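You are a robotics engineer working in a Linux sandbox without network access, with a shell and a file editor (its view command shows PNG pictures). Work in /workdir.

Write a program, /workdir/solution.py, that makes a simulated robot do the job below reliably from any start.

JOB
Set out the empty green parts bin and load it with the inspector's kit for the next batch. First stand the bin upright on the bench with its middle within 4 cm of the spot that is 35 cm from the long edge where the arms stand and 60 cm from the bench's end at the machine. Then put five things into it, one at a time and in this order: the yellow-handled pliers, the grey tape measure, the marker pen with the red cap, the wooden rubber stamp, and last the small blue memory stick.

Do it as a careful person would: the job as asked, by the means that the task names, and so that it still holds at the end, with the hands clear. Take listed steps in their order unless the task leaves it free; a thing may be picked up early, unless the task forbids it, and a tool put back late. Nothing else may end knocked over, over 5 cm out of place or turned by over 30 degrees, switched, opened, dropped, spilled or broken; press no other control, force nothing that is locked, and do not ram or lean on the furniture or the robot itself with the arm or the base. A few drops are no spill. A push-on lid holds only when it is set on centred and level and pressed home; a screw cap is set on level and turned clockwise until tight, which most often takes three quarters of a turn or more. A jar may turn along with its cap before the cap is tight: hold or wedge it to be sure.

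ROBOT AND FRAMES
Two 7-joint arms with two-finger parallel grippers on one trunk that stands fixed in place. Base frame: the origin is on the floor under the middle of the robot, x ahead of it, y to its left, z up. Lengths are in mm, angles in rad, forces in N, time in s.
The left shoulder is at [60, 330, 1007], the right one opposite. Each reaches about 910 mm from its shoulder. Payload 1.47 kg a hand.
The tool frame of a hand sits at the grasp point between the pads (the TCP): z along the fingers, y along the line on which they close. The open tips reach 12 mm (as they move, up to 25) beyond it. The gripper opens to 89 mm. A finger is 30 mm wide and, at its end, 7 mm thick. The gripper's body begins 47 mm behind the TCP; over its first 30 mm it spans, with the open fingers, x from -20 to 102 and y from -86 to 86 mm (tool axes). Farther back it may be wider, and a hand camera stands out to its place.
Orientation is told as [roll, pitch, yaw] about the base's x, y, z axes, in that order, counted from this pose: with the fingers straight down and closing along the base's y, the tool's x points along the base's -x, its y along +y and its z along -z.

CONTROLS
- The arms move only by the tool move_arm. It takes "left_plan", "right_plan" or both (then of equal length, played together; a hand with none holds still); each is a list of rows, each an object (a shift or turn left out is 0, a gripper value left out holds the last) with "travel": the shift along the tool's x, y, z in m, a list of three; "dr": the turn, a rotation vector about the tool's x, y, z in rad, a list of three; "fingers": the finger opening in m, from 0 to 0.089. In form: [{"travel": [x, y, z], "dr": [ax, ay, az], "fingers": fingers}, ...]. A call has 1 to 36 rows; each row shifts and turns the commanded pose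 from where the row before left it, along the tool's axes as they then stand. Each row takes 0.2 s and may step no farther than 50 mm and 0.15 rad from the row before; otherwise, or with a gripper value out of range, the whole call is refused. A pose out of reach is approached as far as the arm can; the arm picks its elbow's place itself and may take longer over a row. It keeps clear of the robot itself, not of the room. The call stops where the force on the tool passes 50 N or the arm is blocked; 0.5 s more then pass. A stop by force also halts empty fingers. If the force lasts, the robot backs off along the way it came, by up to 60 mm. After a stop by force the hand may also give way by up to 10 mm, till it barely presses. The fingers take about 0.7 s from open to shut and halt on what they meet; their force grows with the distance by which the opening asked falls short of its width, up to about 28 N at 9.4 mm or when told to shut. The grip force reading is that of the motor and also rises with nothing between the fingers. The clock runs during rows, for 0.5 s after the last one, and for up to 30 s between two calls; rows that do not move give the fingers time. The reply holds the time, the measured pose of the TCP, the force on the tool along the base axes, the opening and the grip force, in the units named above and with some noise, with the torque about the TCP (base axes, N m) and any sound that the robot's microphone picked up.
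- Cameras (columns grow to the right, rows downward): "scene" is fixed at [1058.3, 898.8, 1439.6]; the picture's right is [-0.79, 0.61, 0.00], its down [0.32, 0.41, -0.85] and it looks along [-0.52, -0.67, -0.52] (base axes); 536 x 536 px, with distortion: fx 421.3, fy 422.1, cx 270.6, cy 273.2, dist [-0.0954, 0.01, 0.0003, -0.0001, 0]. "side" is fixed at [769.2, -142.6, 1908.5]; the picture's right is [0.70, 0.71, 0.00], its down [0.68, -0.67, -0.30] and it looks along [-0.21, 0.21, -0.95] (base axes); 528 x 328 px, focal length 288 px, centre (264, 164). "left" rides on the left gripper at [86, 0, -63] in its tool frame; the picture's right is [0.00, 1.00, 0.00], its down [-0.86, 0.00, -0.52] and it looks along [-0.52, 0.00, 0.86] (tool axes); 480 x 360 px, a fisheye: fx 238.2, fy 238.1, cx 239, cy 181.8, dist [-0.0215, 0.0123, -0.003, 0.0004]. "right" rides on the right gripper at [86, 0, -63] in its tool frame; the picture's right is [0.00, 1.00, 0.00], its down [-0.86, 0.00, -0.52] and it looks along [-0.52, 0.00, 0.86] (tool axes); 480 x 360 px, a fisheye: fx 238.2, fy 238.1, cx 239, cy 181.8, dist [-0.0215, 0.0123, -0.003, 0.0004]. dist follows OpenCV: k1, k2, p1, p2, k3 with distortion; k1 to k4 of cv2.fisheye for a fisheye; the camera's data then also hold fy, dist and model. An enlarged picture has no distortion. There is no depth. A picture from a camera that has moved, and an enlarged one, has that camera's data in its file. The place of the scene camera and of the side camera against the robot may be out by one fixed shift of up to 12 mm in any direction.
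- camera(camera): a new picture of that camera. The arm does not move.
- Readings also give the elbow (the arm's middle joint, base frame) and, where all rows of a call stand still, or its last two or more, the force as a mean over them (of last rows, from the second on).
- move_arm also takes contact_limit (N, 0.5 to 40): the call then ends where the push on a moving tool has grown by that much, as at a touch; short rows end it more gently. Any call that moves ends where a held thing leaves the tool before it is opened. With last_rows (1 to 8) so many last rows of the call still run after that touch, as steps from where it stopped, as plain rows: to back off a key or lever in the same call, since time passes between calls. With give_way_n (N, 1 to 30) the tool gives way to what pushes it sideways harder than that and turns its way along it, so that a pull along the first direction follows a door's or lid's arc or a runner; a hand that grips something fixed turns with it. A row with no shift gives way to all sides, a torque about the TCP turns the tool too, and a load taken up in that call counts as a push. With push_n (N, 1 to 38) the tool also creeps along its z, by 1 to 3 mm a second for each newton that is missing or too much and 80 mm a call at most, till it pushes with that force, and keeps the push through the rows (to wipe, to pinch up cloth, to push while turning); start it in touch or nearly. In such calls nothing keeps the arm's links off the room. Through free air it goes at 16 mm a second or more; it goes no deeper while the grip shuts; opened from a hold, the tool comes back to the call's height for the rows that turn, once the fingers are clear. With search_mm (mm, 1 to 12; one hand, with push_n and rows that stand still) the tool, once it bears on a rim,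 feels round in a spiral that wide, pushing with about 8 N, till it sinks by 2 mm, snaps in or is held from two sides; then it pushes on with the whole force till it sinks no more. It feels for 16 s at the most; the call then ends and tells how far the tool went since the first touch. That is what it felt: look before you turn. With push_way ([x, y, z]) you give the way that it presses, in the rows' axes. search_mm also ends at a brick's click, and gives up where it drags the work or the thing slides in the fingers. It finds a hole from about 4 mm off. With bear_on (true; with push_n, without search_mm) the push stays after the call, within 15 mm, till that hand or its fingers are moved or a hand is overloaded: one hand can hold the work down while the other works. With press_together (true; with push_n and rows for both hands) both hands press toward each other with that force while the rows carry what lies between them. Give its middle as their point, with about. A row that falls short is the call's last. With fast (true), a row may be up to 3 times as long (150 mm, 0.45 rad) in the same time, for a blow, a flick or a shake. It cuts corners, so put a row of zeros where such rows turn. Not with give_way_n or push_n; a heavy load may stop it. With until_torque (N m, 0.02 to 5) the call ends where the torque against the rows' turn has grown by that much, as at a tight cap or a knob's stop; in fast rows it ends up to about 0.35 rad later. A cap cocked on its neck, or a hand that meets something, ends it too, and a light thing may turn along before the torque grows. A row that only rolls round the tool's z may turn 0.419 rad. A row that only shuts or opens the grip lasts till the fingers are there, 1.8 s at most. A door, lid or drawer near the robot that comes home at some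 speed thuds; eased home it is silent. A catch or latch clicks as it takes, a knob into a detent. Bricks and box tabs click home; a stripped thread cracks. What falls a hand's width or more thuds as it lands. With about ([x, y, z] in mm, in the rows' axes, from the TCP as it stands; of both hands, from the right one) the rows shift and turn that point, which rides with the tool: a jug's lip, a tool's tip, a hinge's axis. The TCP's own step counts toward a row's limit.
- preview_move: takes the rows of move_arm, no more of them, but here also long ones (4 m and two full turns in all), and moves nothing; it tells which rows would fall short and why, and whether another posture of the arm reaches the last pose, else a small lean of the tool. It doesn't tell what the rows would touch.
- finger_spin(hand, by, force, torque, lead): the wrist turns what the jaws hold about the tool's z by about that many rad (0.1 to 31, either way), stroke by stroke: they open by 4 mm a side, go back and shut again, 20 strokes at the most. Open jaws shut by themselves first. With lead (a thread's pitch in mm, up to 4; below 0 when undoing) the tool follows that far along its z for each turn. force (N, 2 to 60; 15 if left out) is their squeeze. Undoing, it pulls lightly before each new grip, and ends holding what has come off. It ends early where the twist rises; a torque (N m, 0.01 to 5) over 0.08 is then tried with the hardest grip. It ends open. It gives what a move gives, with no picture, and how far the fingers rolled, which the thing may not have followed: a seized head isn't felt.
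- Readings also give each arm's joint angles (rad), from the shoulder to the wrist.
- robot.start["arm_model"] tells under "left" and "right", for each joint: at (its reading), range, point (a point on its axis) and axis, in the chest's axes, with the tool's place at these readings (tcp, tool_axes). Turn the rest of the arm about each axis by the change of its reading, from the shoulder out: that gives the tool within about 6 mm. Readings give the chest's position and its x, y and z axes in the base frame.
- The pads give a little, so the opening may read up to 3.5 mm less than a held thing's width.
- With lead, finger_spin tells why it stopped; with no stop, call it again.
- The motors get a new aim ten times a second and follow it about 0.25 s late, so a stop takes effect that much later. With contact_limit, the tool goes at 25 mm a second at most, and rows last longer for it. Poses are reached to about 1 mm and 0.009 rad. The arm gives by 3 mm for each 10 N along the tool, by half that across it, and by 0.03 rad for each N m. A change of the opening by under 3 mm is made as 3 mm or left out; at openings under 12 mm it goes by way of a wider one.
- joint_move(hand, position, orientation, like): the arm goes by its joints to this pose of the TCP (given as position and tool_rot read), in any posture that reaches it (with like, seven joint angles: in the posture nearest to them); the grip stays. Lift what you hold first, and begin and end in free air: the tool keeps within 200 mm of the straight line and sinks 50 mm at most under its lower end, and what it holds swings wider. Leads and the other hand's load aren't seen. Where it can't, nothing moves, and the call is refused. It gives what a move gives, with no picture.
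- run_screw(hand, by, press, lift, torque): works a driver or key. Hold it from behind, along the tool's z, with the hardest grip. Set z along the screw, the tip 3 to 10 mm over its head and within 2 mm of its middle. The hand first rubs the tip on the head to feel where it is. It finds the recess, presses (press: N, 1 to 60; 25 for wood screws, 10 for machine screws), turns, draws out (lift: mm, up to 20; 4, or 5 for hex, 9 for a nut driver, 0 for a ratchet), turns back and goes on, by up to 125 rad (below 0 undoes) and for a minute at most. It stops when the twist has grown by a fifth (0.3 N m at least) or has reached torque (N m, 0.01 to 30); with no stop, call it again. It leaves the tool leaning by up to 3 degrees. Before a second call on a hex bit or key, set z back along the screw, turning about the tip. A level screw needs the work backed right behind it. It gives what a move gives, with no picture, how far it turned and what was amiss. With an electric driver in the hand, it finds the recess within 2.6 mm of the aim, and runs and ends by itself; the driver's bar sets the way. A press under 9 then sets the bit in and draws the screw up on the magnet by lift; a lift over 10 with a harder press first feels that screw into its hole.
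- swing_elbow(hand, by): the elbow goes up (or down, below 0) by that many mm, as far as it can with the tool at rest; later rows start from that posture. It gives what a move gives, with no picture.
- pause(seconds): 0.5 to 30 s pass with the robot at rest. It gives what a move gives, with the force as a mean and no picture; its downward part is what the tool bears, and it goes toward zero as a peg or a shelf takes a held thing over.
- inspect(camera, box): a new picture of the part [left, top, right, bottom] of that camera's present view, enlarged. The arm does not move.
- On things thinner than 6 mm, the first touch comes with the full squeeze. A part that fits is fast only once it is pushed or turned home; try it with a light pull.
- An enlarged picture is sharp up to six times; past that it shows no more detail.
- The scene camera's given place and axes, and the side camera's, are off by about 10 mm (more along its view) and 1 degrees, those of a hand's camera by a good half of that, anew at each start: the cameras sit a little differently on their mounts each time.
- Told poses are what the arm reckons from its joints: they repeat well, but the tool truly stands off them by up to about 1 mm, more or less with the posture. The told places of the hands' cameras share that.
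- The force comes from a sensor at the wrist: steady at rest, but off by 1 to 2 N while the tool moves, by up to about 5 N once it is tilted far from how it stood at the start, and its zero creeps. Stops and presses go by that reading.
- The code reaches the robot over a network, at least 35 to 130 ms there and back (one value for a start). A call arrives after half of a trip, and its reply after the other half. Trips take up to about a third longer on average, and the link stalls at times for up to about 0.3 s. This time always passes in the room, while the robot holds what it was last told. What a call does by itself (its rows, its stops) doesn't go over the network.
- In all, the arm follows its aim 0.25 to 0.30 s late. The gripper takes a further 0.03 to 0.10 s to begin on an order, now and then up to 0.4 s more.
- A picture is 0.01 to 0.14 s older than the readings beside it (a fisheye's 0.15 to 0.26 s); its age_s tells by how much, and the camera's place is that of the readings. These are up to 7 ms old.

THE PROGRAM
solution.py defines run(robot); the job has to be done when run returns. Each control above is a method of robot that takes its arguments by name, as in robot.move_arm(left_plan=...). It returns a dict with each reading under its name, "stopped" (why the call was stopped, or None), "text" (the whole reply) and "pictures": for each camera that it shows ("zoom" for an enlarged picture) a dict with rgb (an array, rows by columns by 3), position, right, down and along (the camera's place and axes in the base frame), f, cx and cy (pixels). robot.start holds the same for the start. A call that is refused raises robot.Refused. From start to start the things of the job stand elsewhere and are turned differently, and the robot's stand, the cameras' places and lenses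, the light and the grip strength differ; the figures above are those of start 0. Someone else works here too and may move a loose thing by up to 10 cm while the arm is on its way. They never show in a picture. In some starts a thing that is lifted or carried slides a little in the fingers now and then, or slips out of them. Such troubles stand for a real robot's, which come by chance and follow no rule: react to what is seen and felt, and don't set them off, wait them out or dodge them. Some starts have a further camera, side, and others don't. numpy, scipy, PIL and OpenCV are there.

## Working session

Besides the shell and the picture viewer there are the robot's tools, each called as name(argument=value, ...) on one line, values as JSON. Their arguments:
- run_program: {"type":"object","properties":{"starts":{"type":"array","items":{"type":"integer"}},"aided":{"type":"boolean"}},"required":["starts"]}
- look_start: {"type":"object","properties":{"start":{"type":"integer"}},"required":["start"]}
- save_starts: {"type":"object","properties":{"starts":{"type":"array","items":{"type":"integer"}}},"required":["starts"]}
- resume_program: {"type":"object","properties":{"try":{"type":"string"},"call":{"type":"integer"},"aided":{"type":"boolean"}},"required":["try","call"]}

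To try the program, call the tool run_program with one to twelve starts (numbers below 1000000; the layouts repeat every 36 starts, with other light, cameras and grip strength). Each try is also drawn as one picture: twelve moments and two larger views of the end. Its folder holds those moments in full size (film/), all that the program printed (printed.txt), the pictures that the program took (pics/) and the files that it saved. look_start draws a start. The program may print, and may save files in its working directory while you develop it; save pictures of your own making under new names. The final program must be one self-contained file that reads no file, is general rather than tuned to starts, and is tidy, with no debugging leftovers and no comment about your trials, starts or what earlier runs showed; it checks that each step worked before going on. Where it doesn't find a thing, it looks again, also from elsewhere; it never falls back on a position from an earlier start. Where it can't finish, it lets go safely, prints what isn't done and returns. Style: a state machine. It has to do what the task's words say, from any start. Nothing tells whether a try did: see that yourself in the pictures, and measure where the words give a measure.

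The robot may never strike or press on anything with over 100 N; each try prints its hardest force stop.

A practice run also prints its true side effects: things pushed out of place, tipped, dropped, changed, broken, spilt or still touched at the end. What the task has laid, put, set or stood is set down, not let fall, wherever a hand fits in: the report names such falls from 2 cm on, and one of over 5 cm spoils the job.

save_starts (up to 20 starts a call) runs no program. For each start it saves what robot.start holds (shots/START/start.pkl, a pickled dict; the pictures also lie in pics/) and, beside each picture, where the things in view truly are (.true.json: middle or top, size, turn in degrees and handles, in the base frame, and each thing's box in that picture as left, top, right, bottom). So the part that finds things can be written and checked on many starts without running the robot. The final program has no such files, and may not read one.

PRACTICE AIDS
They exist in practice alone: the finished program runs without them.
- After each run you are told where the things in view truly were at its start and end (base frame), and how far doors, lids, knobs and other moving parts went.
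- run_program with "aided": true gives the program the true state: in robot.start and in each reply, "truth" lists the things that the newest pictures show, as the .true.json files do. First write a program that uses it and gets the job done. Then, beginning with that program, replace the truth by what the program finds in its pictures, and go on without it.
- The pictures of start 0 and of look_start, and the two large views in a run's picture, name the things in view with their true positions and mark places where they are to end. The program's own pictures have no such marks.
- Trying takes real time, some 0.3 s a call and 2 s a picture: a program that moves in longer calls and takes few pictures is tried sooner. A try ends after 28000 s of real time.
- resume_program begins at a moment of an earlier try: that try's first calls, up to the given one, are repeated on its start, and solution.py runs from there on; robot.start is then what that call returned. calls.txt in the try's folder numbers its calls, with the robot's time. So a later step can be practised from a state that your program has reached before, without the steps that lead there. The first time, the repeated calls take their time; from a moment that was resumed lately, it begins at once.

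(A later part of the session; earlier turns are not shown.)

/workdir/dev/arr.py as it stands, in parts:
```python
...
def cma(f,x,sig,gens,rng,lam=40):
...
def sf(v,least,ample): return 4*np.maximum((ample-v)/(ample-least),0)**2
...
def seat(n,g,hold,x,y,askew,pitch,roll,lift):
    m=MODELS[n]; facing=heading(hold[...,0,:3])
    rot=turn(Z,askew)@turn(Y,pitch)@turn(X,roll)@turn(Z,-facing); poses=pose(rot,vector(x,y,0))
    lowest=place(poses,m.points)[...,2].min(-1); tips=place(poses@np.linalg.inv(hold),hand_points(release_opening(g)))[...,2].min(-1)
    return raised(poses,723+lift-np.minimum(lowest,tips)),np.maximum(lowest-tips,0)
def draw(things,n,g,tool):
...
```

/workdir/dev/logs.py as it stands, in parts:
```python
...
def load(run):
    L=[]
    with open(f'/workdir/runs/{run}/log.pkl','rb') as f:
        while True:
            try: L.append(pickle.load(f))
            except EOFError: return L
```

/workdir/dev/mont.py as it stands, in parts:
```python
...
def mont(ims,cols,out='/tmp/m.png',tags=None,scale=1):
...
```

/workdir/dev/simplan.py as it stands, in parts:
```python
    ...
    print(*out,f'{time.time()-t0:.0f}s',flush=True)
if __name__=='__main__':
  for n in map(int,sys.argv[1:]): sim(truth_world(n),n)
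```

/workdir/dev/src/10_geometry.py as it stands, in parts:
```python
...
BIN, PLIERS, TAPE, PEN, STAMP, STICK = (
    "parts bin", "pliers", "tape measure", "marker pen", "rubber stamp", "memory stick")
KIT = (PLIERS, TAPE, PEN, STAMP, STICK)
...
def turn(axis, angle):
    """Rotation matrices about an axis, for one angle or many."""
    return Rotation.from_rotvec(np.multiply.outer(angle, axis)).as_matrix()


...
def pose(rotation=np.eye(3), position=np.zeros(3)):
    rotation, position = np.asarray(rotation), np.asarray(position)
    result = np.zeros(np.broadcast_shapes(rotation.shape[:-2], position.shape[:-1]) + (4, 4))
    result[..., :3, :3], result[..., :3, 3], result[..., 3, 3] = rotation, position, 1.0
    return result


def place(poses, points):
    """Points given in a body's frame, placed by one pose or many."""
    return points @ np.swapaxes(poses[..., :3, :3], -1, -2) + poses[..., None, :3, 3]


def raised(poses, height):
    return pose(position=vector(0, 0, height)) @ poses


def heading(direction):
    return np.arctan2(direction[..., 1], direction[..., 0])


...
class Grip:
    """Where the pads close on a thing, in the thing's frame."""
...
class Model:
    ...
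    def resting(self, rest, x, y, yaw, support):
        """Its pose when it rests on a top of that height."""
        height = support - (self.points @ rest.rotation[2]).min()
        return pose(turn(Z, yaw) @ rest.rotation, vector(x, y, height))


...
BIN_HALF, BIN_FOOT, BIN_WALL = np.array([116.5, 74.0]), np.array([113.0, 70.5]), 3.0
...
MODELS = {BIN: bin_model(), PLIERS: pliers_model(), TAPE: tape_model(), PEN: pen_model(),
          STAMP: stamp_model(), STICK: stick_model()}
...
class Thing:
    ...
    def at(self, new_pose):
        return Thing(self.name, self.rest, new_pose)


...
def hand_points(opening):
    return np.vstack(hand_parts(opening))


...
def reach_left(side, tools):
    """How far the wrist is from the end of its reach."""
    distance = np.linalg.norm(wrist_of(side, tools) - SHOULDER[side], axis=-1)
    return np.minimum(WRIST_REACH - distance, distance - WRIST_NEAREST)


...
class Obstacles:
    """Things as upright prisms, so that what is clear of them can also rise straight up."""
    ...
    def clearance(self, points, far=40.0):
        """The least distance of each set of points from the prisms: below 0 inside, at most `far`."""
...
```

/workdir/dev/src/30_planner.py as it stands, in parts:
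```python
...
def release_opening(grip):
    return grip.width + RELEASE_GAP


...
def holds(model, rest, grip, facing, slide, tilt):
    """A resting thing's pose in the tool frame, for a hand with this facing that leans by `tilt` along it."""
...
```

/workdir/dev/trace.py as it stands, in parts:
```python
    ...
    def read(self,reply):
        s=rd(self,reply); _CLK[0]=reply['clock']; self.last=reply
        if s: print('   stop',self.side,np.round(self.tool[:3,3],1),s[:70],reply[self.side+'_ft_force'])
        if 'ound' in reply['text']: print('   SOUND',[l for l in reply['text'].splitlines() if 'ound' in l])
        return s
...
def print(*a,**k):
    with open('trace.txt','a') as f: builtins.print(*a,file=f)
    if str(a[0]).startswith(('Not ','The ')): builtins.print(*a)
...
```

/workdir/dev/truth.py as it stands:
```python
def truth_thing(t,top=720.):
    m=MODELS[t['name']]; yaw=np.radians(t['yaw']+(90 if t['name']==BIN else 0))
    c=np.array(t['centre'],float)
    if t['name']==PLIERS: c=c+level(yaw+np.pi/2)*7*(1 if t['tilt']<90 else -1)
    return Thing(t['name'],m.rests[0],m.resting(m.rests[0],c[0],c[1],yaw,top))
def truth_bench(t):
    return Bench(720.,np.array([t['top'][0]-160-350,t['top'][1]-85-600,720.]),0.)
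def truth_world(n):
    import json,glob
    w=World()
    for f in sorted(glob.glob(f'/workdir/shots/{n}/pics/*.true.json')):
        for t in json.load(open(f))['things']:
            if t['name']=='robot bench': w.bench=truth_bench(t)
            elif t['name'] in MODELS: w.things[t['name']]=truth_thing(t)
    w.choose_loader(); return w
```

run_program(starts=[4,12], aided=true)

```text
start 4: the program ran to its end; ended at 81 s after 49 calls; force stops 0; side effects: pliers was let fall 4 cm into its place; memory stick was let fall 2 cm into its place; picture: runs/010_start4/film.png
truly, at the start (base frame, mm): parts bin middle [764.0, 53.0, 782.0], turned -8.0 degrees; robot bench top [1000.0, 35.0, 720.0], turned 180.0 degrees; pliers middle [560.0, -149.0, 728.0], turned 152.0 degrees; tape measure middle [803.0, -318.0, 753.0], turned 6.0 degrees; marker pen middle [654.0, -376.0, 729.0], turned 27.0 degrees; rubber stamp middle [571.0, 39.0, 759.0], turned 163.0 degrees; memory stick middle [691.0, -221.0, 724.0], turned -133.0 degrees
truly, at the end (base frame, mm): parts bin middle [764.0, 53.0, 782.0], turned -8.0 degrees; robot bench top [1000.0, 35.0, 720.0], turned 180.0 degrees; pliers middle [538.0, -138.0, 728.0], turned 152.0 degrees; tape measure middle [803.0, -318.0, 753.0], turned 6.0 degrees; marker pen middle [624.0, -393.0, 729.0], turned 28.0 degrees; rubber stamp middle [571.0, 39.0, 759.0], turned 163.0 degrees; memory stick middle [669.0, -244.0, 724.0], turned -132.0 degrees

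start 12: the program ran to its end; ended at 72 s after 46 calls; force stops 0; side effects: pliers was let fall 2 cm into its place; memory stick was let fall 4 cm into its place; picture: runs/010_start12/film.png
truly, at the start (base frame, mm): parts bin middle [750.0, 235.0, 782.0], turned -90.0 degrees; robot bench top [1000.0, 35.0, 720.0], turned -180.0 degrees; pliers middle [632.0, -131.0, 728.0], turned 93.0 degrees; tape measure middle [809.0, -237.0, 753.0], turned 78.0 degrees; marker pen middle [630.0, -305.0, 729.0], turned 122.0 degrees; rubber stamp middle [561.0, 23.0, 759.0], turned 133.0 degrees; memory stick middle [743.0, -210.0, 724.0], turned -173.0 degrees
truly, at the end (base frame, mm): parts bin middle [750.0, 235.0, 782.0], turned -90.0 degrees; robot bench top [1000.0, 35.0, 720.0], turned -180.0 degrees; pliers middle [639.0, -147.0, 728.0], turned 88.0 degrees; tape measure middle [809.0, -237.0, 753.0], turned 78.0 degrees; marker pen middle [622.0, -288.0, 729.0], turned 122.0 degrees; rubber stamp middle [561.0, 23.0, 759.0], turned 133.0 degrees; memory stick middle [717.0, -193.0, 724.0], turned 130.0 degrees; six millimetre hex key middle [1130.0, -100.0, 723.0], turned 180.0 degrees
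```

```bash
cd /workdir; cat runs/010*/trace.txt | cut -c1-160
```

```text
pliers 51.9 d [ 0.6 -8.9  1.1] yaw 93.0 92.99999999999999
   stop right [ 625.8 -145.3  776.8] stopped in row 9 (right hand): the force on the tool changed by as muc [0.4, 0.3, -1.9]
  release [634.0, -138.0, 753.0] 19 [717.0, 788.0]
  after [639.0, -147.0, 728.0] 1
marker pen 16.8 d [ 0.5 -2.  -0.4] yaw 122.0 122.0
   stop right [ 627.3 -300.   786. ] stopped in row 8 (right hand): the force on the tool changed by as muc [0.5, 0.6, 0.5]
  release [624.0, -292.0, 764.0] 34 [719.0, 809.0]
  after [622.0, -288.0, 729.0] 0
memory stick 17.9 d [0.4 0.3 0.4] yaw -173.0 -173.0
  release [723.0, -213.0, 778.0] 41 [755.0, 800.0]
  after [717.0, -193.0, 724.0] 180
pliers 50.5 d [-0.8 -8.4  0.9] yaw 152.0 152.0
   stop right [ 561.3 -157.8  783.9] stopped in row 9 (right hand): the force on the tool changed by as muc [0.2, -0.1, -2.1]
  release [551.0, -144.0, 768.0] 31 [717.0, 820.0]
  after [538.0, -138.0, 728.0] 1
marker pen 16.8 d [ 0.4 -0.9  0.9] yaw 27.0 27.0
   stop right [ 648.6 -378.4  796.2] stopped in row 8 (right hand): the force on the tool changed by as muc [0.3, -0.2, 0.1]
  release [638.0, -385.0, 777.0] 52 [719.0, 836.0]
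  after [624.0, -393.0, 729.0] 0
memory stick 18.0 d [ 0.1 -0.  -0.3] yaw -133.0 -133.0
   stop right [ 692.  -219.4  759.6] stopped in row 9 (right hand): the force on the tool changed by as muc [0.2, 0.3, -0.3]
  release [677.0, -235.0, 747.0] 57 [720.0, 774.0]
  after [669.0, -244.0, 724.0] 0
```

```bash
cd /workdir; sed -i 's/level(yaw+np.pi\/2)\*7/level(yaw+np.pi\/2)*8/' dev/truth.py; for s in 1 8 19 21 27; do echo == $s; awk '/plan->APP/{n=$5" "$6; f=($0~/final=True/)} /set_down->CARRY/{if(f) printf("%s RETRY; ",n)} /let go/{if(f){$1=$2=$3=""; printf("%s%s; ",n,$0)}}' runs/008_start$s/trace.txt; echo; done; grep -B6 -A3 "pen slipped" runs/008_start19/trace.txt | grep -v "^left\|^right\|^l$" | cut -c1-170; grep -B12 -A3 "stick slipped" runs/008_start2/trace.txt | grep -v "^left\|^right\|^l$" | cut -c1-170
cat > /tmp/joint.py <<'E'
exec(open('/workdir/dev/arr.py').read())
GG={PLIERS:Grip((-10,0,0),Y,50,1,12),TAPE:Grip((0,0,5),Y,32,38,14),PEN:Grip((0,0,0),Y,17,2,35),STAMP:Grip((0,0,24),Y,32,51,0,True),STICK:Grip((-6,0,0),Y,18,1.5,10)}
AS={PLIERS:(.3,.6),TAPE:(.06,.06),PEN:(.3,.55),STAMP:(.08,.08),STICK:(.6,.6)}
PW={PLIERS:(10,2),TAPE:(150,150),PEN:(25,2),STAMP:(100,100),STICK:(3,3)}
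TH={n:Thing(n,MODELS[n].rests[0],MODELS[n].resting(MODELS[n].rests[0],0,0,0,723)) for n in KIT}; LOC={n:Obstacles(TH[n].parts) for n in KIT}
def bounds(pf):
    FC={PLIERS:pf,TAPE:np.pi,PEN:np.pi,STAMP:np.pi,STICK:np.pi}; lo=[];hi=[]
    for n in KIT:
        g=GG[n];sw=2.5 if g.round else 1e-3
        b=np.array([(FC[n]-sw,FC[n]+sw),(-g.slide-1e-3,g.slide+1e-3),(-.2,.82),(-100,80),(-55,55),(-1.6,1.6),(-AS[n][0],AS[n][0]),(-AS[n][1],AS[n][1]),(0,20 if n in(PEN,STICK) else 1e-3)]); lo+=list(b[:,0]);hi+=list(b[:,1])
    return np.array(lo+[-.5]),np.array(hi+[.5])
def ev(S,D,detail=False,upto=5):
    tot=2*S[:,-1]**2;fr={};info={}
    BW=pose(turn(Z,.4+S[:,-1]),np.array([60+D*np.cos(.4),-330+D*np.sin(.4),0]))
    for i,n in enumerate(KIT[:upto]):
        s=S[:,9*i:9*i+9].T;g=GG[n];m=MODELS[n];h=holds(m,m.rests[0],g,*s[:3]);poses,gap=seat(n,g,h,*s[3:]);tools=poses@np.linalg.inv(h)
        hand=place(tools,hand_points(release_opening(g)));load=place(poses,m.points);tw=BW@tools
        reach=np.minimum(reach_left('right',tw),reach_left('right',raised(tw,100))+4)
        hc=WALL.clearance(hand,14.); ins=(BIN_FOOT-BIN_WALL-np.abs(load[...,:2])).min((-1,-2)); fall=poses[:,2,3]-TH[n].pose[2,3]-s[8]
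        c=sf(reach,0,10)+sf(hc,0,11)+sf(ins,0,7)+sf(-gap,-14,-3)+sf(-fall,-22,-12)+PW[n][0]*s[6]**2+PW[n][1]*s[7]**2+0.7*(s[1]/max(g.slide,1))**2+1.0*s[2]**2
        sup=s[8]+0.;ho=lo_=np.full(len(S),14.)
        for a,inv in fr.items():
            f=lambda P:P@np.swapaxes(inv[:,:3,:3],1,2)+inv[:,None,:3,3]
            h_=LOC[a].clearance(f(hand),14.);l_=LOC[a].clearance(f(load),25.)
            if n in(PEN,STICK) and a in(PLIERS,PEN): c=c+sf(h_,-4,0)+sf(l_,-4,0); sup=np.minimum(sup,l_)
            else: c=c+sf(h_,0,10)+sf(l_,0,8); ho=np.minimum(ho,h_);lo_=np.minimum(lo_,l_)
        c=c+sf(-sup,-14,0)+0.05*s[8]
        fr[n]=np.linalg.inv(pose(turn(Z,heading(poses[:,:3,0])),poses[:,:3,3]*(1,1,0))); tot=tot+c
        info[n]=dict(c=c[0],reach=reach[0],wall=hc[0],ins=ins[0],hand=ho[0],load=lo_[0],sup=sup[0],fall=fall[0],tool=tools[0],fr=fr[n][0])
    return info if detail else tot
def show(v,S,D):
    info=ev(S[None],D,True); print('total %.1f heading %.2f'%(v,S[-1]))
    for i,n in enumerate(KIT): print('  ',n[:6],np.round(S[9*i:9*i+9],2).tolist(),' '.join(f'{k} {x:.1f}' for k,x in info[n].items() if k not in('tool','fr')))
    return [draw([TH[a].at(np.linalg.inv(info[a]['fr'])@TH[a].pose) for a in KIT[:i+1]],n,GG[n],info[n]['tool'])[:300] for i,n in enumerate(KIT)]
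if __name__=='__main__':
    D=848;seed=int(sys.argv[1]);rng=np.random.default_rng(seed);out=[];t0=time.time()
    while time.time()-t0<480:
        pf=np.pi*(len(out)%2); lo,hi=bounds(pf)
        S=np.array([pf,0,.74,rng.uniform(0,20),5 if pf==0 else -6,-.58,.12,.47,0]+[0]*36+[0.]); x=np.clip((S-lo)/(hi-lo),0,1)
        for i in range(1,5):
            best=(1e9,None)
            for k in range(2):
                def f(U):
                    A=np.tile(x,(len(U),1)); A[:,9*i:9*i+9]=U; return ev(lo+A*(hi-lo),D,upto=i+1)
                best=min(best,cma(f,rng.uniform(.15,.85,9),.25,30,rng,30),key=lambda r:r[0])
            x[9*i:9*i+9]=best[1]
        v,x=cma(lambda U:ev(lo+U*(hi-lo),D),x,.05,230,rng);out.append((v,lo+x*(hi-lo)));print(round(pf),round(v,1),flush=True)
    pickle.dump(out,open(f'/tmp/joint{seed}.pkl','wb'))
E
export OMP_NUM_THREADS=1; (python /tmp/joint.py 1 > /tmp/j1.txt & python /tmp/joint.py 2 > /tmp/j2.txt; wait); paste /tmp/j1.txt /tmp/j2.txt
```

```text
== 1
bin right   [0.3 0.3 0.6] w 2.6; right w25 RETRY; right w25   [ 0.5 -0.1 15.7] w 24.1; measure right   [ 0.2 1.9 12.8] w 32.0; pen right   [ -0.5 0.2 -12.7] w 20.1; stamp right   [ 0. 0.8 -0.1] w 31.4; 
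== 8
bin left   [ 0.7 -0.4 -0. ] w 2.7; right w25 RETRY; right w25 RETRY; right w25 RETRY; right w25   [ 0.1 1. 120.2] w 24.0; measure right   [ 0.1 -0.2 1. ] w 32.0; pen right RETRY; pen right   [-0.6 -0.3 7.5] w 20.1; stamp right   [-0.2 0.9 0.7] w 31.3; stick right RETRY; stick right RETRY; stick right RETRY; stick right   [ 0.5 -0.1 38.3] w 18.0; 
== 19
bin left   [-0.2 0.3 0.4] w 2.8; left w25 RETRY; left w25 RETRY; left w25 RETRY; left w25   [ 0.4 0. 133.2] w 23.9; measure left   [-0.5 0. 0.7] w 32.1; pen left   [-0.5 -0.3 16.9] w 16.8; stamp left   [-0.2 -0.8 1.3] w 31.2; stick left RETRY; stick left RETRY; stick left RETRY; stick left   [ 0.2 0.3 46.1] w 18.1; 
== 21
bin left   [0.4 0.2 0.4] w 3.0; right w25 RETRY; right w25 RETRY; right w25 RETRY; right w25   [ 0.3 0.1 122.2] w 24.1; measure right   [0.3 0.2 1. ] w 31.8; pen right   [-0.4 0.3 19.5] w 16.6; stamp right   [-0.3 -0.3 1. ] w 31.1; stick right RETRY; stick right RETRY; stick right RETRY; stick right   [ 0.2 0.1 33.9] w 18.1; 
== 27
bin left   [ 1. -0.4 0.1] w 2.9; right w25   [ 1.2 -0. 16.9] w 24.0; measure right   [ 0.4 -0.7 1.1] w 32.0; pen right   [ 1. 0.1 -12.6] w 20.0; stamp right   [1. 0.2 1.2] w 31.2; stick right   [ 0.5 -0.3 0.2] w 17.9; 
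The marker pen slipped out of the fingers.
[388s #196] transport->CHECK width 0.0 off [ 28.7 -38.4 120.1] cpu0.0
   truth {'name': 'marker pen', 'centre': [629.0, -312.0, 729.0], 'size': [135.0, 20.0, 18.0], 'yaw': -122.0, 'tilt': 18, 'foot_top_z': [717.0, 740.0]}
   look marker pen moved 9.2 0.00 [ 629. -312.  729.] tilt 18
--
   truth {'name': 'marker pen', 'centre': [629.0, -312.0, 729.0], 'size': [135.0, 20.0, 18.0], 'yaw': -122.0, 'tilt': 18, 'foot_top_z': [717.0, 740.0]}
   look marker pen moved 0.0 0.00 [ 629. -312.  729.] tilt 18
   stop right [ 627.5 -313.6  744.9] stopped in row 9 (right hand): the force on the tool changed by as muc [-0.4, 0.3, 0.7]
[407s #211] grasp->CARRY width 16.8 off [-0.2 -0.1 -0.3] cpu0.0
[410s #213] transport->SET_DOWN width 16.8 off [-0.4  0.1 21.6] cpu0.0
   stop right [ 611.6 -264.2  762.2] stopped in row 1 (right hand): the force on the tool changed by as muc [-0.2, 0.3, 3.0]
The marker pen slipped out of the fingers.
[417s #215] set_down->CHECK  cpu0.0
   truth {'name': 'marker pen', 'centre': [614.0, -273.0, 729.0], 'size': [135.0, 20.0, 18.0], 'yaw': -82.0, 'tilt': 18, 'foot_top_z': [717.0, 740.0]}
   look marker pen moved 41.8 0.70 [ 614. -273.  729.] tilt 18
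   look memory stick moved 0.0 0.00 [ 700. -100.  724.] tilt 0
   stop right [705.  -99.  744.6] stopped in row 8 (right hand): the force on the tool changed by as muc [-0.7, -0.1, 0.7]
[163s #79] grasp->CARRY width 18.0 off [ 0.2  0.6 -0.3] cpu0.0
   stop right [ 665.7 -119.7  769. ] stopped in row 18 (right hand): the held thing left the tool; the comm [-0.3, 0.0, -0.3]
   NOT ARRIVED [ 656. -124.  769.] [10.68  0.42] [-0.01, 0.883, 0.475, 1.414, -0.435, 0.951, -1.108] clock: 168.4
The memory stick slipped out of the fingers.
[173s #82] transport->CHECK width 0.0 off [  9.5   4.8 121.9] cpu0.0
   look memory stick moved 36.6 1.47 [ 670. -121.  724.] tilt 0
[176s #86] plan->APPROACH parts bin left w3.0 final=False cost 0.2 from [788. 332. 782.] to [787. 330. 782.] cpu1.7
0 10.8	0 21.5
3 14.3	3 17.4
0 10.5	0 24.1
3 14.8	3 14.6
0 26.9	0 18.1
3 22.4	3 23.0
0 24.8	0 13.7
3 17.5	3 15.3
0 21.2	0 24.4
3 19.1	3 16.2
0 21.6	0 13.8
3 25.3	3 15.5
0 16.8	0 17.5
3 19.3	3 16.9
0 26.7	0 19.6
3 28.0	3 13.6
0 13.1	0 22.7
3 15.8	3 13.8
0 20.2	0 20.3
3 15.8	3 22.9
0 23.2	0 15.3
3 18.9	3 17.5
0 24.7	0 10.6
3 14.1	3 12.7
0 29.0	0 10.5
3 14.0	3 13.4
0 26.7	0 26.0
3 22.4	3 16.0
0 22.2	0 10.9
3 33.2	3 15.5
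0 25.3	0 17.7
3 16.8	3 15.7
0 19.7	0 11.1
3 13.3	3 23.1
0 22.0	0 24.9
3 14.0	3 19.8
0 20.7	0 13.7
3 18.2	3 29.5
0 10.4	0 24.7
3 19.3	3 14.1
0 15.2	0 22.5
3 13.7	3 19.4
0 19.2	0 16.7
3 18.2	3 13.7
0 14.2	0 18.9
3 21.1	3 15.4
0 17.3	0 16.9
3 14.1	3 13.5
0 10.7	0 18.2
3 32.8	3 14.5
0 20.4	0 13.5
3 14.7	3 19.2
0 14.9	0 17.0
3 14.1	3 19.4
0 19.3	
```

```bash
cd /workdir; cat > /tmp/js.py <<'E'
__name__='x'
exec(open('/tmp/joint.py').read())
out=sorted(sum([pickle.load(open(f'/tmp/joint{s}.pkl','rb')) for s in(1,2)],[]),key=lambda r:r[0])
ims=[]
for pf in(0,3):
    for v,S in [o for o in out if round(o[1][0])==pf][:2]: ims+=show(v,S,848)
mont(ims,5,scale=0.8)
E
python /tmp/js.py; grep -B14 -A1 "pen slipped" runs/008_start19/trace.txt | head -16 | cut -c1-170
```

```text
total 10.4 heading -0.10
   pliers [-0.0, -5.04, 0.82, 17.33, 4.66, -0.58, 0.04, 0.52, 0.0] c 2.9 reach 8.6 wall 5.4 ins 6.4 hand 14.0 load 14.0 sup 0.0 fall 15.2
   tape m [3.14, -2.05, 0.59, -67.23, -27.43, -0.7, 0.0, 0.01, 0.0] c 0.9 reach 35.4 wall 7.5 ins 5.6 hand 14.0 load 14.0 sup 0.0 fall 0.2
   marker [3.14, -30.18, 0.58, 17.39, 19.12, 0.56, 0.03, -0.24, 14.2] c 1.8 reach 9.8 wall 9.8 ins 7.5 hand 9.5 load 7.9 sup 1.5 fall 1.7
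   rubber [4.79, 0.0, 0.5, -70.46, 24.65, 0.96, 0.03, -0.02, 0.0] c 0.8 reach 13.8 wall 10.0 ins 6.1 hand 10.3 load 6.3 sup 0.0 fall 1.2
   memory [3.14, -2.55, 0.82, -6.92, 12.22, 0.32, 0.23, 0.03, 19.67] c 3.9 reach 8.4 wall 4.4 ins 40.7 hand 6.9 load 11.5 sup 2.2 fall 4.5
total 10.5 heading -0.09
   pliers [0.0, -4.69, 0.76, 16.39, 4.85, -0.59, 0.02, 0.51, 0.0] c 2.8 reach 8.2 wall 5.5 ins 5.6 hand 14.0 load 14.0 sup 0.0 fall 14.6
   tape m [3.14, -1.18, 0.56, -67.58, -26.84, -0.72, -0.0, 0.02, 0.0] c 0.9 reach 33.6 wall 7.5 ins 6.0 hand 14.0 load 14.0 sup 0.0 fall 0.5
   marker [3.14, -24.1, 0.49, 21.39, 15.39, 0.57, -0.08, -0.28, 13.94] c 1.8 reach 9.5 wall 10.0 ins 10.7 hand 9.2 load 7.9 sup 2.3 fall 5.4
   rubber [1.72, 0.0, 0.49, -70.87, 26.45, 0.99, 0.02, -0.02, 0.0] c 0.9 reach 10.4 wall 8.9 ins 6.1 hand 10.8 load 6.2 sup 0.0 fall 1.0
   memory [3.14, 0.18, 0.37, 16.99, 8.51, 0.05, -0.33, 0.1, 20.0] c 4.1 reach 8.1 wall 3.7 ins 49.1 hand 6.6 load 14.0 sup 2.5 fall 10.1
total 12.7 heading -0.17
   pliers [3.14, -0.74, 0.71, -7.46, -4.9, -0.61, 0.12, 0.39, 0.0] c 2.5 reach 23.3 wall 5.6 ins 4.4 hand 14.0 load 14.0 sup 0.0 fall 12.6
   tape m [3.14, -2.36, 0.59, -66.93, -27.12, -0.7, 0.01, -0.01, 0.0] c 0.9 reach 24.6 wall 8.3 ins 5.5 hand 14.0 load 7.1 sup 0.0 fall 0.5
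   marker [3.14, 34.95, 0.46, -27.42, 6.85, -0.46, -0.22, 0.15, 16.47] c 4.3 reach 9.2 wall 6.8 ins 19.8 hand 6.7 load 14.0 sup 3.1 fall 13.5
   rubber [1.4, 0.0, 0.82, 17.67, 28.41, 0.64, -0.08, -0.05, 0.0] c 3.6 reach 8.0 wall 3.9 ins 6.6 hand 14.0 load 6.2 sup 0.0 fall 2.9
   memory [3.14, 2.06, 0.22, -37.59, 23.81, 0.93, -0.19, -0.17, 17.69] c 1.2 reach 9.8 wall 10.5 ins 17.1 hand 11.5 load 12.9 sup 1.4 fall 6.9
total 13.3 heading -0.09
   pliers [3.14, -1.03, 0.79, 10.22, -4.64, -0.59, 0.13, 0.47, 0.0] c 2.0 reach 19.2 wall 7.2 ins 5.8 hand 14.0 load 14.0 sup 0.0 fall 13.8
   tape m [3.14, -1.08, 0.54, -66.34, -25.58, -0.72, -0.02, 0.01, 0.0] c 0.6 reach 31.6 wall 8.7 ins 6.8 hand 14.0 load 13.0 sup 0.0 fall 0.8
   marker [3.14, -24.95, 0.55, 21.65, 18.0, 0.56, -0.04, -0.26, 14.03] c 1.9 reach 8.7 wall 9.2 ins 8.1 hand 8.3 load 8.3 sup 1.3 fall 3.7
   rubber [4.56, 0.0, 0.53, -61.87, 24.08, 0.83, 0.03, 0.01, 0.0] c 4.9 reach 13.5 wall 10.0 ins 12.9 hand 9.6 load -0.5 sup 0.0 fall 0.9
   memory [3.14, 8.35, 0.28, 5.45, 13.76, 0.06, -0.4, 0.18, 20.0] c 4.0 reach 9.1 wall 4.6 ins 43.4 hand 7.3 load 8.0 sup 2.9 fall 12.2
   look tape measure moved 1.0 0.01 [826.  43. 758.] tilt 1
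   look parts bin moved 0.0 0.00 [869.  58. 782.] tilt 0
[356s #180] plan->APPROACH marker pen right w17 final=False cost 4.5 from [ 635. -305.  729.] to [ 606. -267.  729.] cpu1.2
   look marker pen moved 0.0 0.00 [ 635. -305.  729.] tilt 0
   stop right [ 635.1 -305.1  744.5] stopped in row 8 (right hand): the force on the tool changed by as muc [-0.3, 0.0, 0.9]
[381s #193] grasp->CARRY width 16.8 off [ 0.3 -0.4 -0.4] cpu0.0
   stop right [ 635.  -305.6  767.5] stopped in row 1 (right hand): the held thing left the tool; the comma [-0.3, 0.4, -0.2]
   NOT ARRIVED [ 606. -267.  770.] [48.1   0.71] [-0.099, 0.609, 0.145, 1.817, -0.065, 0.7, -0.951] clock: 383.1
left_position: [380.7, 430.0, 1140.1]
left_tool_rot: [0.004, -0.007, -2.834]
left_ft_force: [-0.2, 0.0, -0.1]
left_torque: [0.0, -0.02, 0.01]
left_gripper_width: 88.8
left_grip_force: 0.0
The marker pen slipped out of the fingers.
[388s #196] transport->CHECK width 0.0 off [ 28.7 -38.4 120.1] cpu0.0
```

View /tmp/m.png

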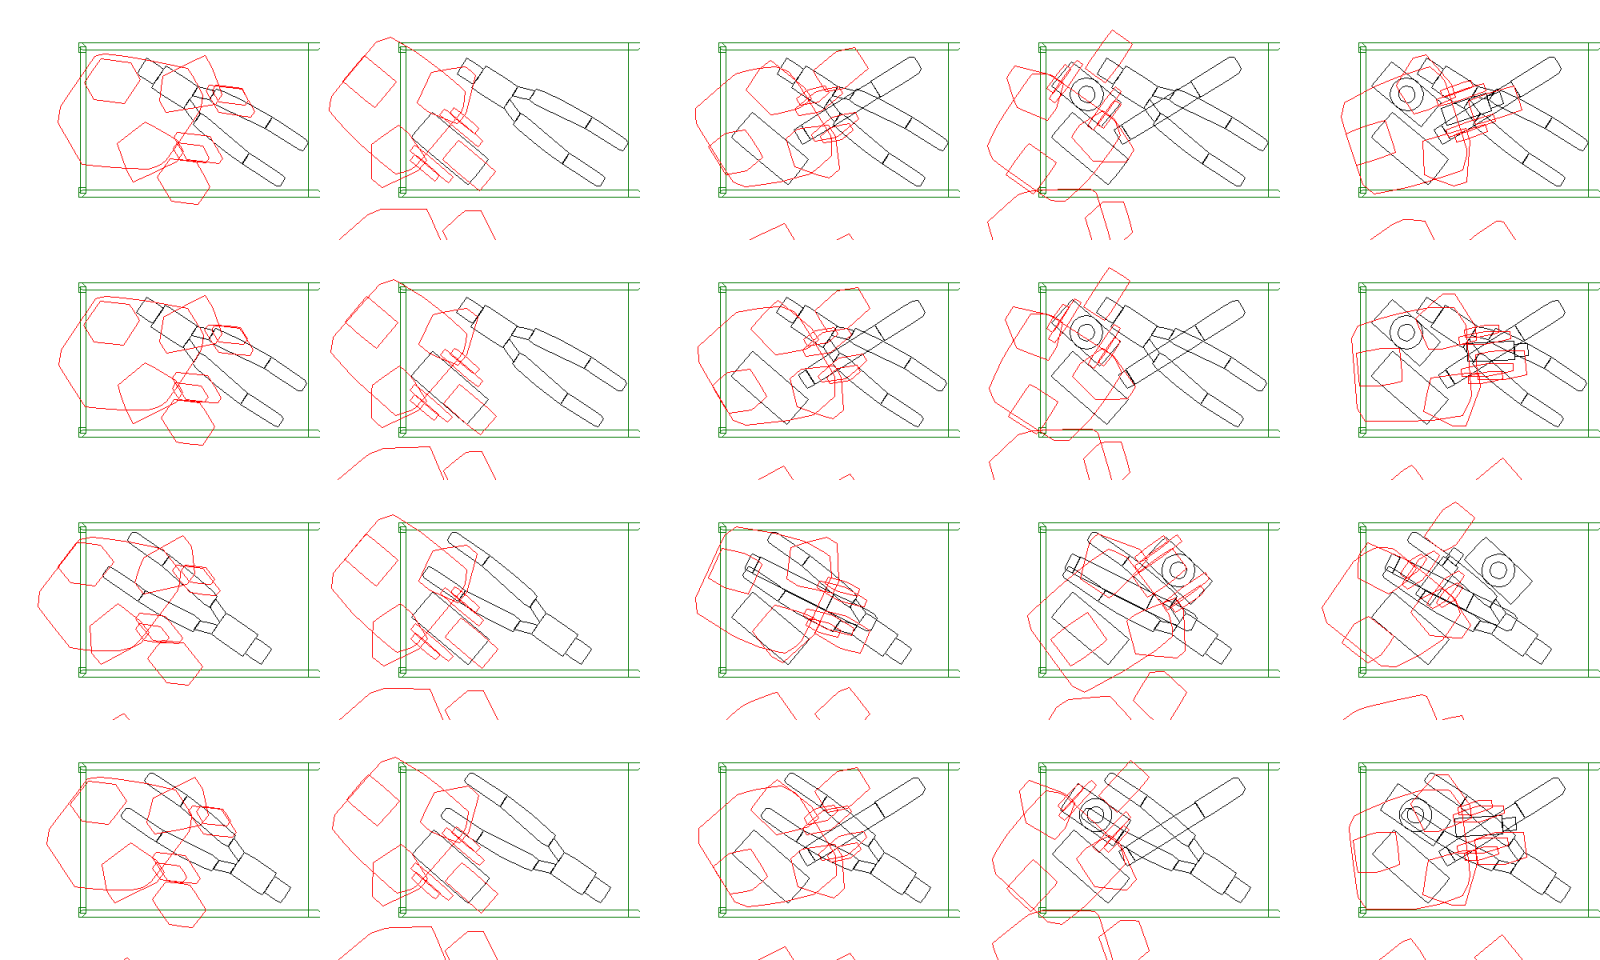

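```bash
cd /workdir; grep -v "^left\|^right\|^l$" runs/008_start25/trace.txt | tail -14 | cut -c1-150; cat > /tmp/j3.py <<'E'
__name__='x'
src=open('/tmp/joint.py').read().replace("sf(reach,0,10)+sf(hc,0,11)","sf(reach,-1,6)+sf(hc,0,12)").replace("sf(-fall,-22,-12)","sf(-fall,-24,-13)").replace("STICK:Grip((-6,0,0),Y,18,1.5,10)","STICK:Grip((-6,0,0),Y,18,1.5,14)").replace("STICK:(.6,.6)","STICK:(.9,.6)").replace("STICK:(3,3)","STICK:(1,2)").replace("(0,20 if n in(PEN,STICK)","(0,30 if n in(PEN,STICK)").replace("sf(h_,0,10)","sf(h_,0,12)").replace("sf(ins,0,7)","sf(ins,0,8)")
exec(src)
if len(sys.argv)>1:
  seed=int(sys.argv[1]); rng=np.random.default_rng(seed); D=845
  out=sorted(sum([pickle.load(open(f'/tmp/joint{s}.pkl','rb')) for s in(1,2)],[]),key=lambda r:r[0])[:14]; res=[]; t0=time.time()
  while time.time()-t0<300:
    S=out[rng.integers(14)][1]; lo,hi=bounds(np.pi*(S[0]>1)); x=np.clip((S-lo)/(hi-lo),0,1); i=4
    def f(U):
        A=np.tile(x,(len(U),1)); A[:,9*i:9*i+9]=U; return ev(lo+A*(hi-lo),D)
    x[36:45]=cma(f,rng.uniform(.15,.85,9),.25,30,rng,30)[1]
    v,x=cma(lambda U:ev(lo+U*(hi-lo),D),x,.04,300,rng);res.append((v,lo+x*(hi-lo)))
  pickle.dump(res,open(f'/tmp/joint{seed}.pkl','wb'))
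else:
  out=sorted(sum([pickle.load(open(f'/tmp/joint{s}.pkl','rb')) for s in(3,4)],[]),key=lambda r:r[0]); print([round(o[0],1) for o in out])
  for v,S in out[:3]: show(v,S,845)
E
export OMP_NUM_THREADS=1; (python /tmp/j3.py 3 & python /tmp/j3.py 4; wait); python /tmp/j3.py
```

```text
   stop right [ 715.9 -186.2  746.9] stopped in row 9 (right hand): the force on the tool changed by as muc [0.0, 0.1, 0.6]
   let go at [ 0.3  0.5 -0.5] w 17.9
[501s #290] set_down->CHECK  cpu0.0
   look memory stick moved 0.1 0.01 [ 720. -191.  724.] tilt 0
[504s #294] plan->APPROACH memory stick right w18 final=False cost 2.2 from [ 720. -191.  724.] to [ 723. -191.  724.] cpu4.2
   look memory stick moved 0.0 0.00 [ 720. -191.  724.] tilt 0
   stop right [ 716.9 -187.2  744.9] stopped in row 9 (right hand): the force on the tool changed by as muc [-0.7, -0.2, 1.3]
[522s #305] grasp->CARRY width 17.9 off [ 0.   0.2 -0.6] cpu0.0
[527s #307] transport->SET_DOWN width 17.9 off [-0.1 -0.4 21.9] cpu0.0
   stop right [ 719.7 -194.2  747. ] stopped in row 9 (right hand): the force on the tool changed by as muc [-0.2, -0.1, 0.8]
   let go at [ 0.3  0.4 -0.6] w 17.9
[536s #311] set_down->CHECK  cpu0.0
   look memory stick moved 0.2 0.01 [ 723. -190.  724.] tilt 0
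Not finished: too many tries with the pliers.
[np.float64(9.1), np.float64(9.1), np.float64(9.2), np.float64(9.2), np.float64(9.3), np.float64(9.3), np.float64(9.3), np.float64(9.3), np.float64(9.4), np.float64(9.4), np.float64(9.4), np.float64(9.5), np.float64(9.5), np.float64(9.5), np.float64(9.6), np.float64(9.6), np.float64(9.6), np.float64(9.6), np.float64(9.7), np.float64(9.7), np.float64(9.7), np.float64(9.7), np.float64(9.7), np.float64(9.7), np.float64(9.8), np.float64(9.8), np.float64(9.8), np.float64(9.8), np.float64(9.8), np.float64(9.8), np.float64(9.8), np.float64(9.9), np.float64(10.0), np.float64(10.0), np.float64(10.1), np.float64(10.4), np.float64(10.9), np.float64(11.0), np.float64(11.7), np.float64(11.7), np.float64(11.9), np.float64(12.0), np.float64(12.3), np.float64(12.4), np.float64(12.5), np.float64(12.7), np.float64(12.7), np.float64(12.7), np.float64(12.7), np.float64(12.8), np.float64(13.0), np.float64(13.0), np.float64(13.1), np.float64(13.6), np.float64(13.9), np.float64(14.1), np.float64(14.2), np.float64(14.4), np.float64(14.6), np.float64(14.8), np.float64(16.3), np.float64(16.4), np.float64(16.9), np.float64(17.0), np.float64(17.2), np.float64(17.3), np.float64(17.5), np.float64(17.7), np.float64(17.9), np.float64(18.0), np.float64(18.6), np.float64(18.8), np.float64(19.6), np.float64(19.6), np.float64(20.7), np.float64(20.9), np.float64(20.9), np.float64(22.5)]
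total 9.1 heading -0.13
   pliers [0.0, -3.92, 0.76, 18.65, 4.84, -0.58, 0.04, 0.49, 0.0] c 2.5 reach 5.7 wall 5.8 ins 5.9 hand 14.0 load 14.0 sup 0.0 fall 14.2
   tape m [3.14, -1.26, 0.57, -66.95, -26.34, -0.71, -0.01, 0.02, 0.0] c 1.0 reach 34.4 wall 8.0 ins 6.6 hand 14.0 load 14.0 sup 0.0 fall 0.5
   marker [3.14, -19.99, 0.52, 23.94, 15.21, 0.62, -0.04, -0.31, 12.42] c 1.5 reach 5.7 wall 10.9 ins 8.1 hand 10.4 load 8.0 sup 1.1 fall 4.4
   rubber [1.75, 0.0, 0.47, -68.68, 25.25, 1.04, 0.02, -0.02, 0.0] c 0.6 reach 6.5 wall 10.4 ins 8.2 hand 11.4 load 6.5 sup 0.0 fall 0.9
   memory [3.14, 10.65, 0.12, -1.84, 11.18, 0.38, -0.47, -0.01, 21.07] c 3.4 reach 5.7 wall 5.2 ins 40.9 hand 9.7 load 10.2 sup 3.7 fall 12.8
total 9.1 heading -0.09
   pliers [-0.0, -2.15, 0.78, 18.46, 4.8, -0.58, 0.05, 0.49, 0.0] c 2.4 reach 5.8 wall 6.1 ins 6.0 hand 14.0 load 14.0 sup 0.0 fall 14.4
   tape m [3.14, -2.88, 0.63, -66.09, -27.04, -0.67, 0.0, 0.01, 0.0] c 1.0 reach 46.5 wall 8.0 ins 6.6 hand 14.0 load 14.0 sup 0.0 fall 0.3
   marker [3.14, -27.35, 0.58, 23.51, 17.11, 0.59, 0.04, -0.28, 12.45] c 1.7 reach 5.7 wall 11.1 ins 7.8 hand 10.8 load 8.2 sup 0.4 fall 2.5
   rubber [4.81, 0.0, 0.48, -68.5, 24.08, 1.0, 0.03, -0.01, 0.0] c 0.6 reach 5.9 wall 11.3 ins 7.6 hand 10.8 load 6.9 sup 0.0 fall 0.9
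   memory [3.14, 7.72, 0.14, -2.63, 11.54, 0.34, -0.44, 0.01, 20.69] c 3.4 reach 5.6 wall 4.7 ins 41.3 hand 8.9 load 8.0 sup 3.2 fall 11.9
total 9.2 heading -0.16
   pliers [-0.0, -2.34, 0.78, 18.6, 4.82, -0.58, 0.03, 0.5, 0.0] c 2.5 reach 5.6 wall 6.0 ins 6.0 hand 14.0 load 14.0 sup 0.0 fall 14.5
   tape m [3.14, -2.09, 0.58, -66.94, -26.89, -0.7, 0.0, -0.0, 0.0] c 1.1 reach 30.1 wall 8.1 ins 5.9 hand 14.0 load 14.0 sup 0.0 fall 0.0
   marker [3.14, -27.09, 0.53, 19.96, 17.57, 0.57, 0.01, -0.25, 12.94] c 1.7 reach 5.7 wall 10.4 ins 8.0 hand 10.3 load 7.7 sup 0.8 fall 2.1
   rubber [4.82, 0.0, 0.45, -64.86, 21.46, 0.98, 0.03, -0.02, 0.0] c 0.5 reach 6.1 wall 13.0 ins 11.8 hand 11.1 load 6.7 sup 0.0 fall 1.0
   memory [3.14, 4.47, 0.24, 9.33, 14.97, 0.06, -0.38, 0.19, 21.58] c 3.4 reach 5.7 wall 4.8 ins 42.2 hand 9.5 load 14.0 sup 4.1 fall 11.9
```

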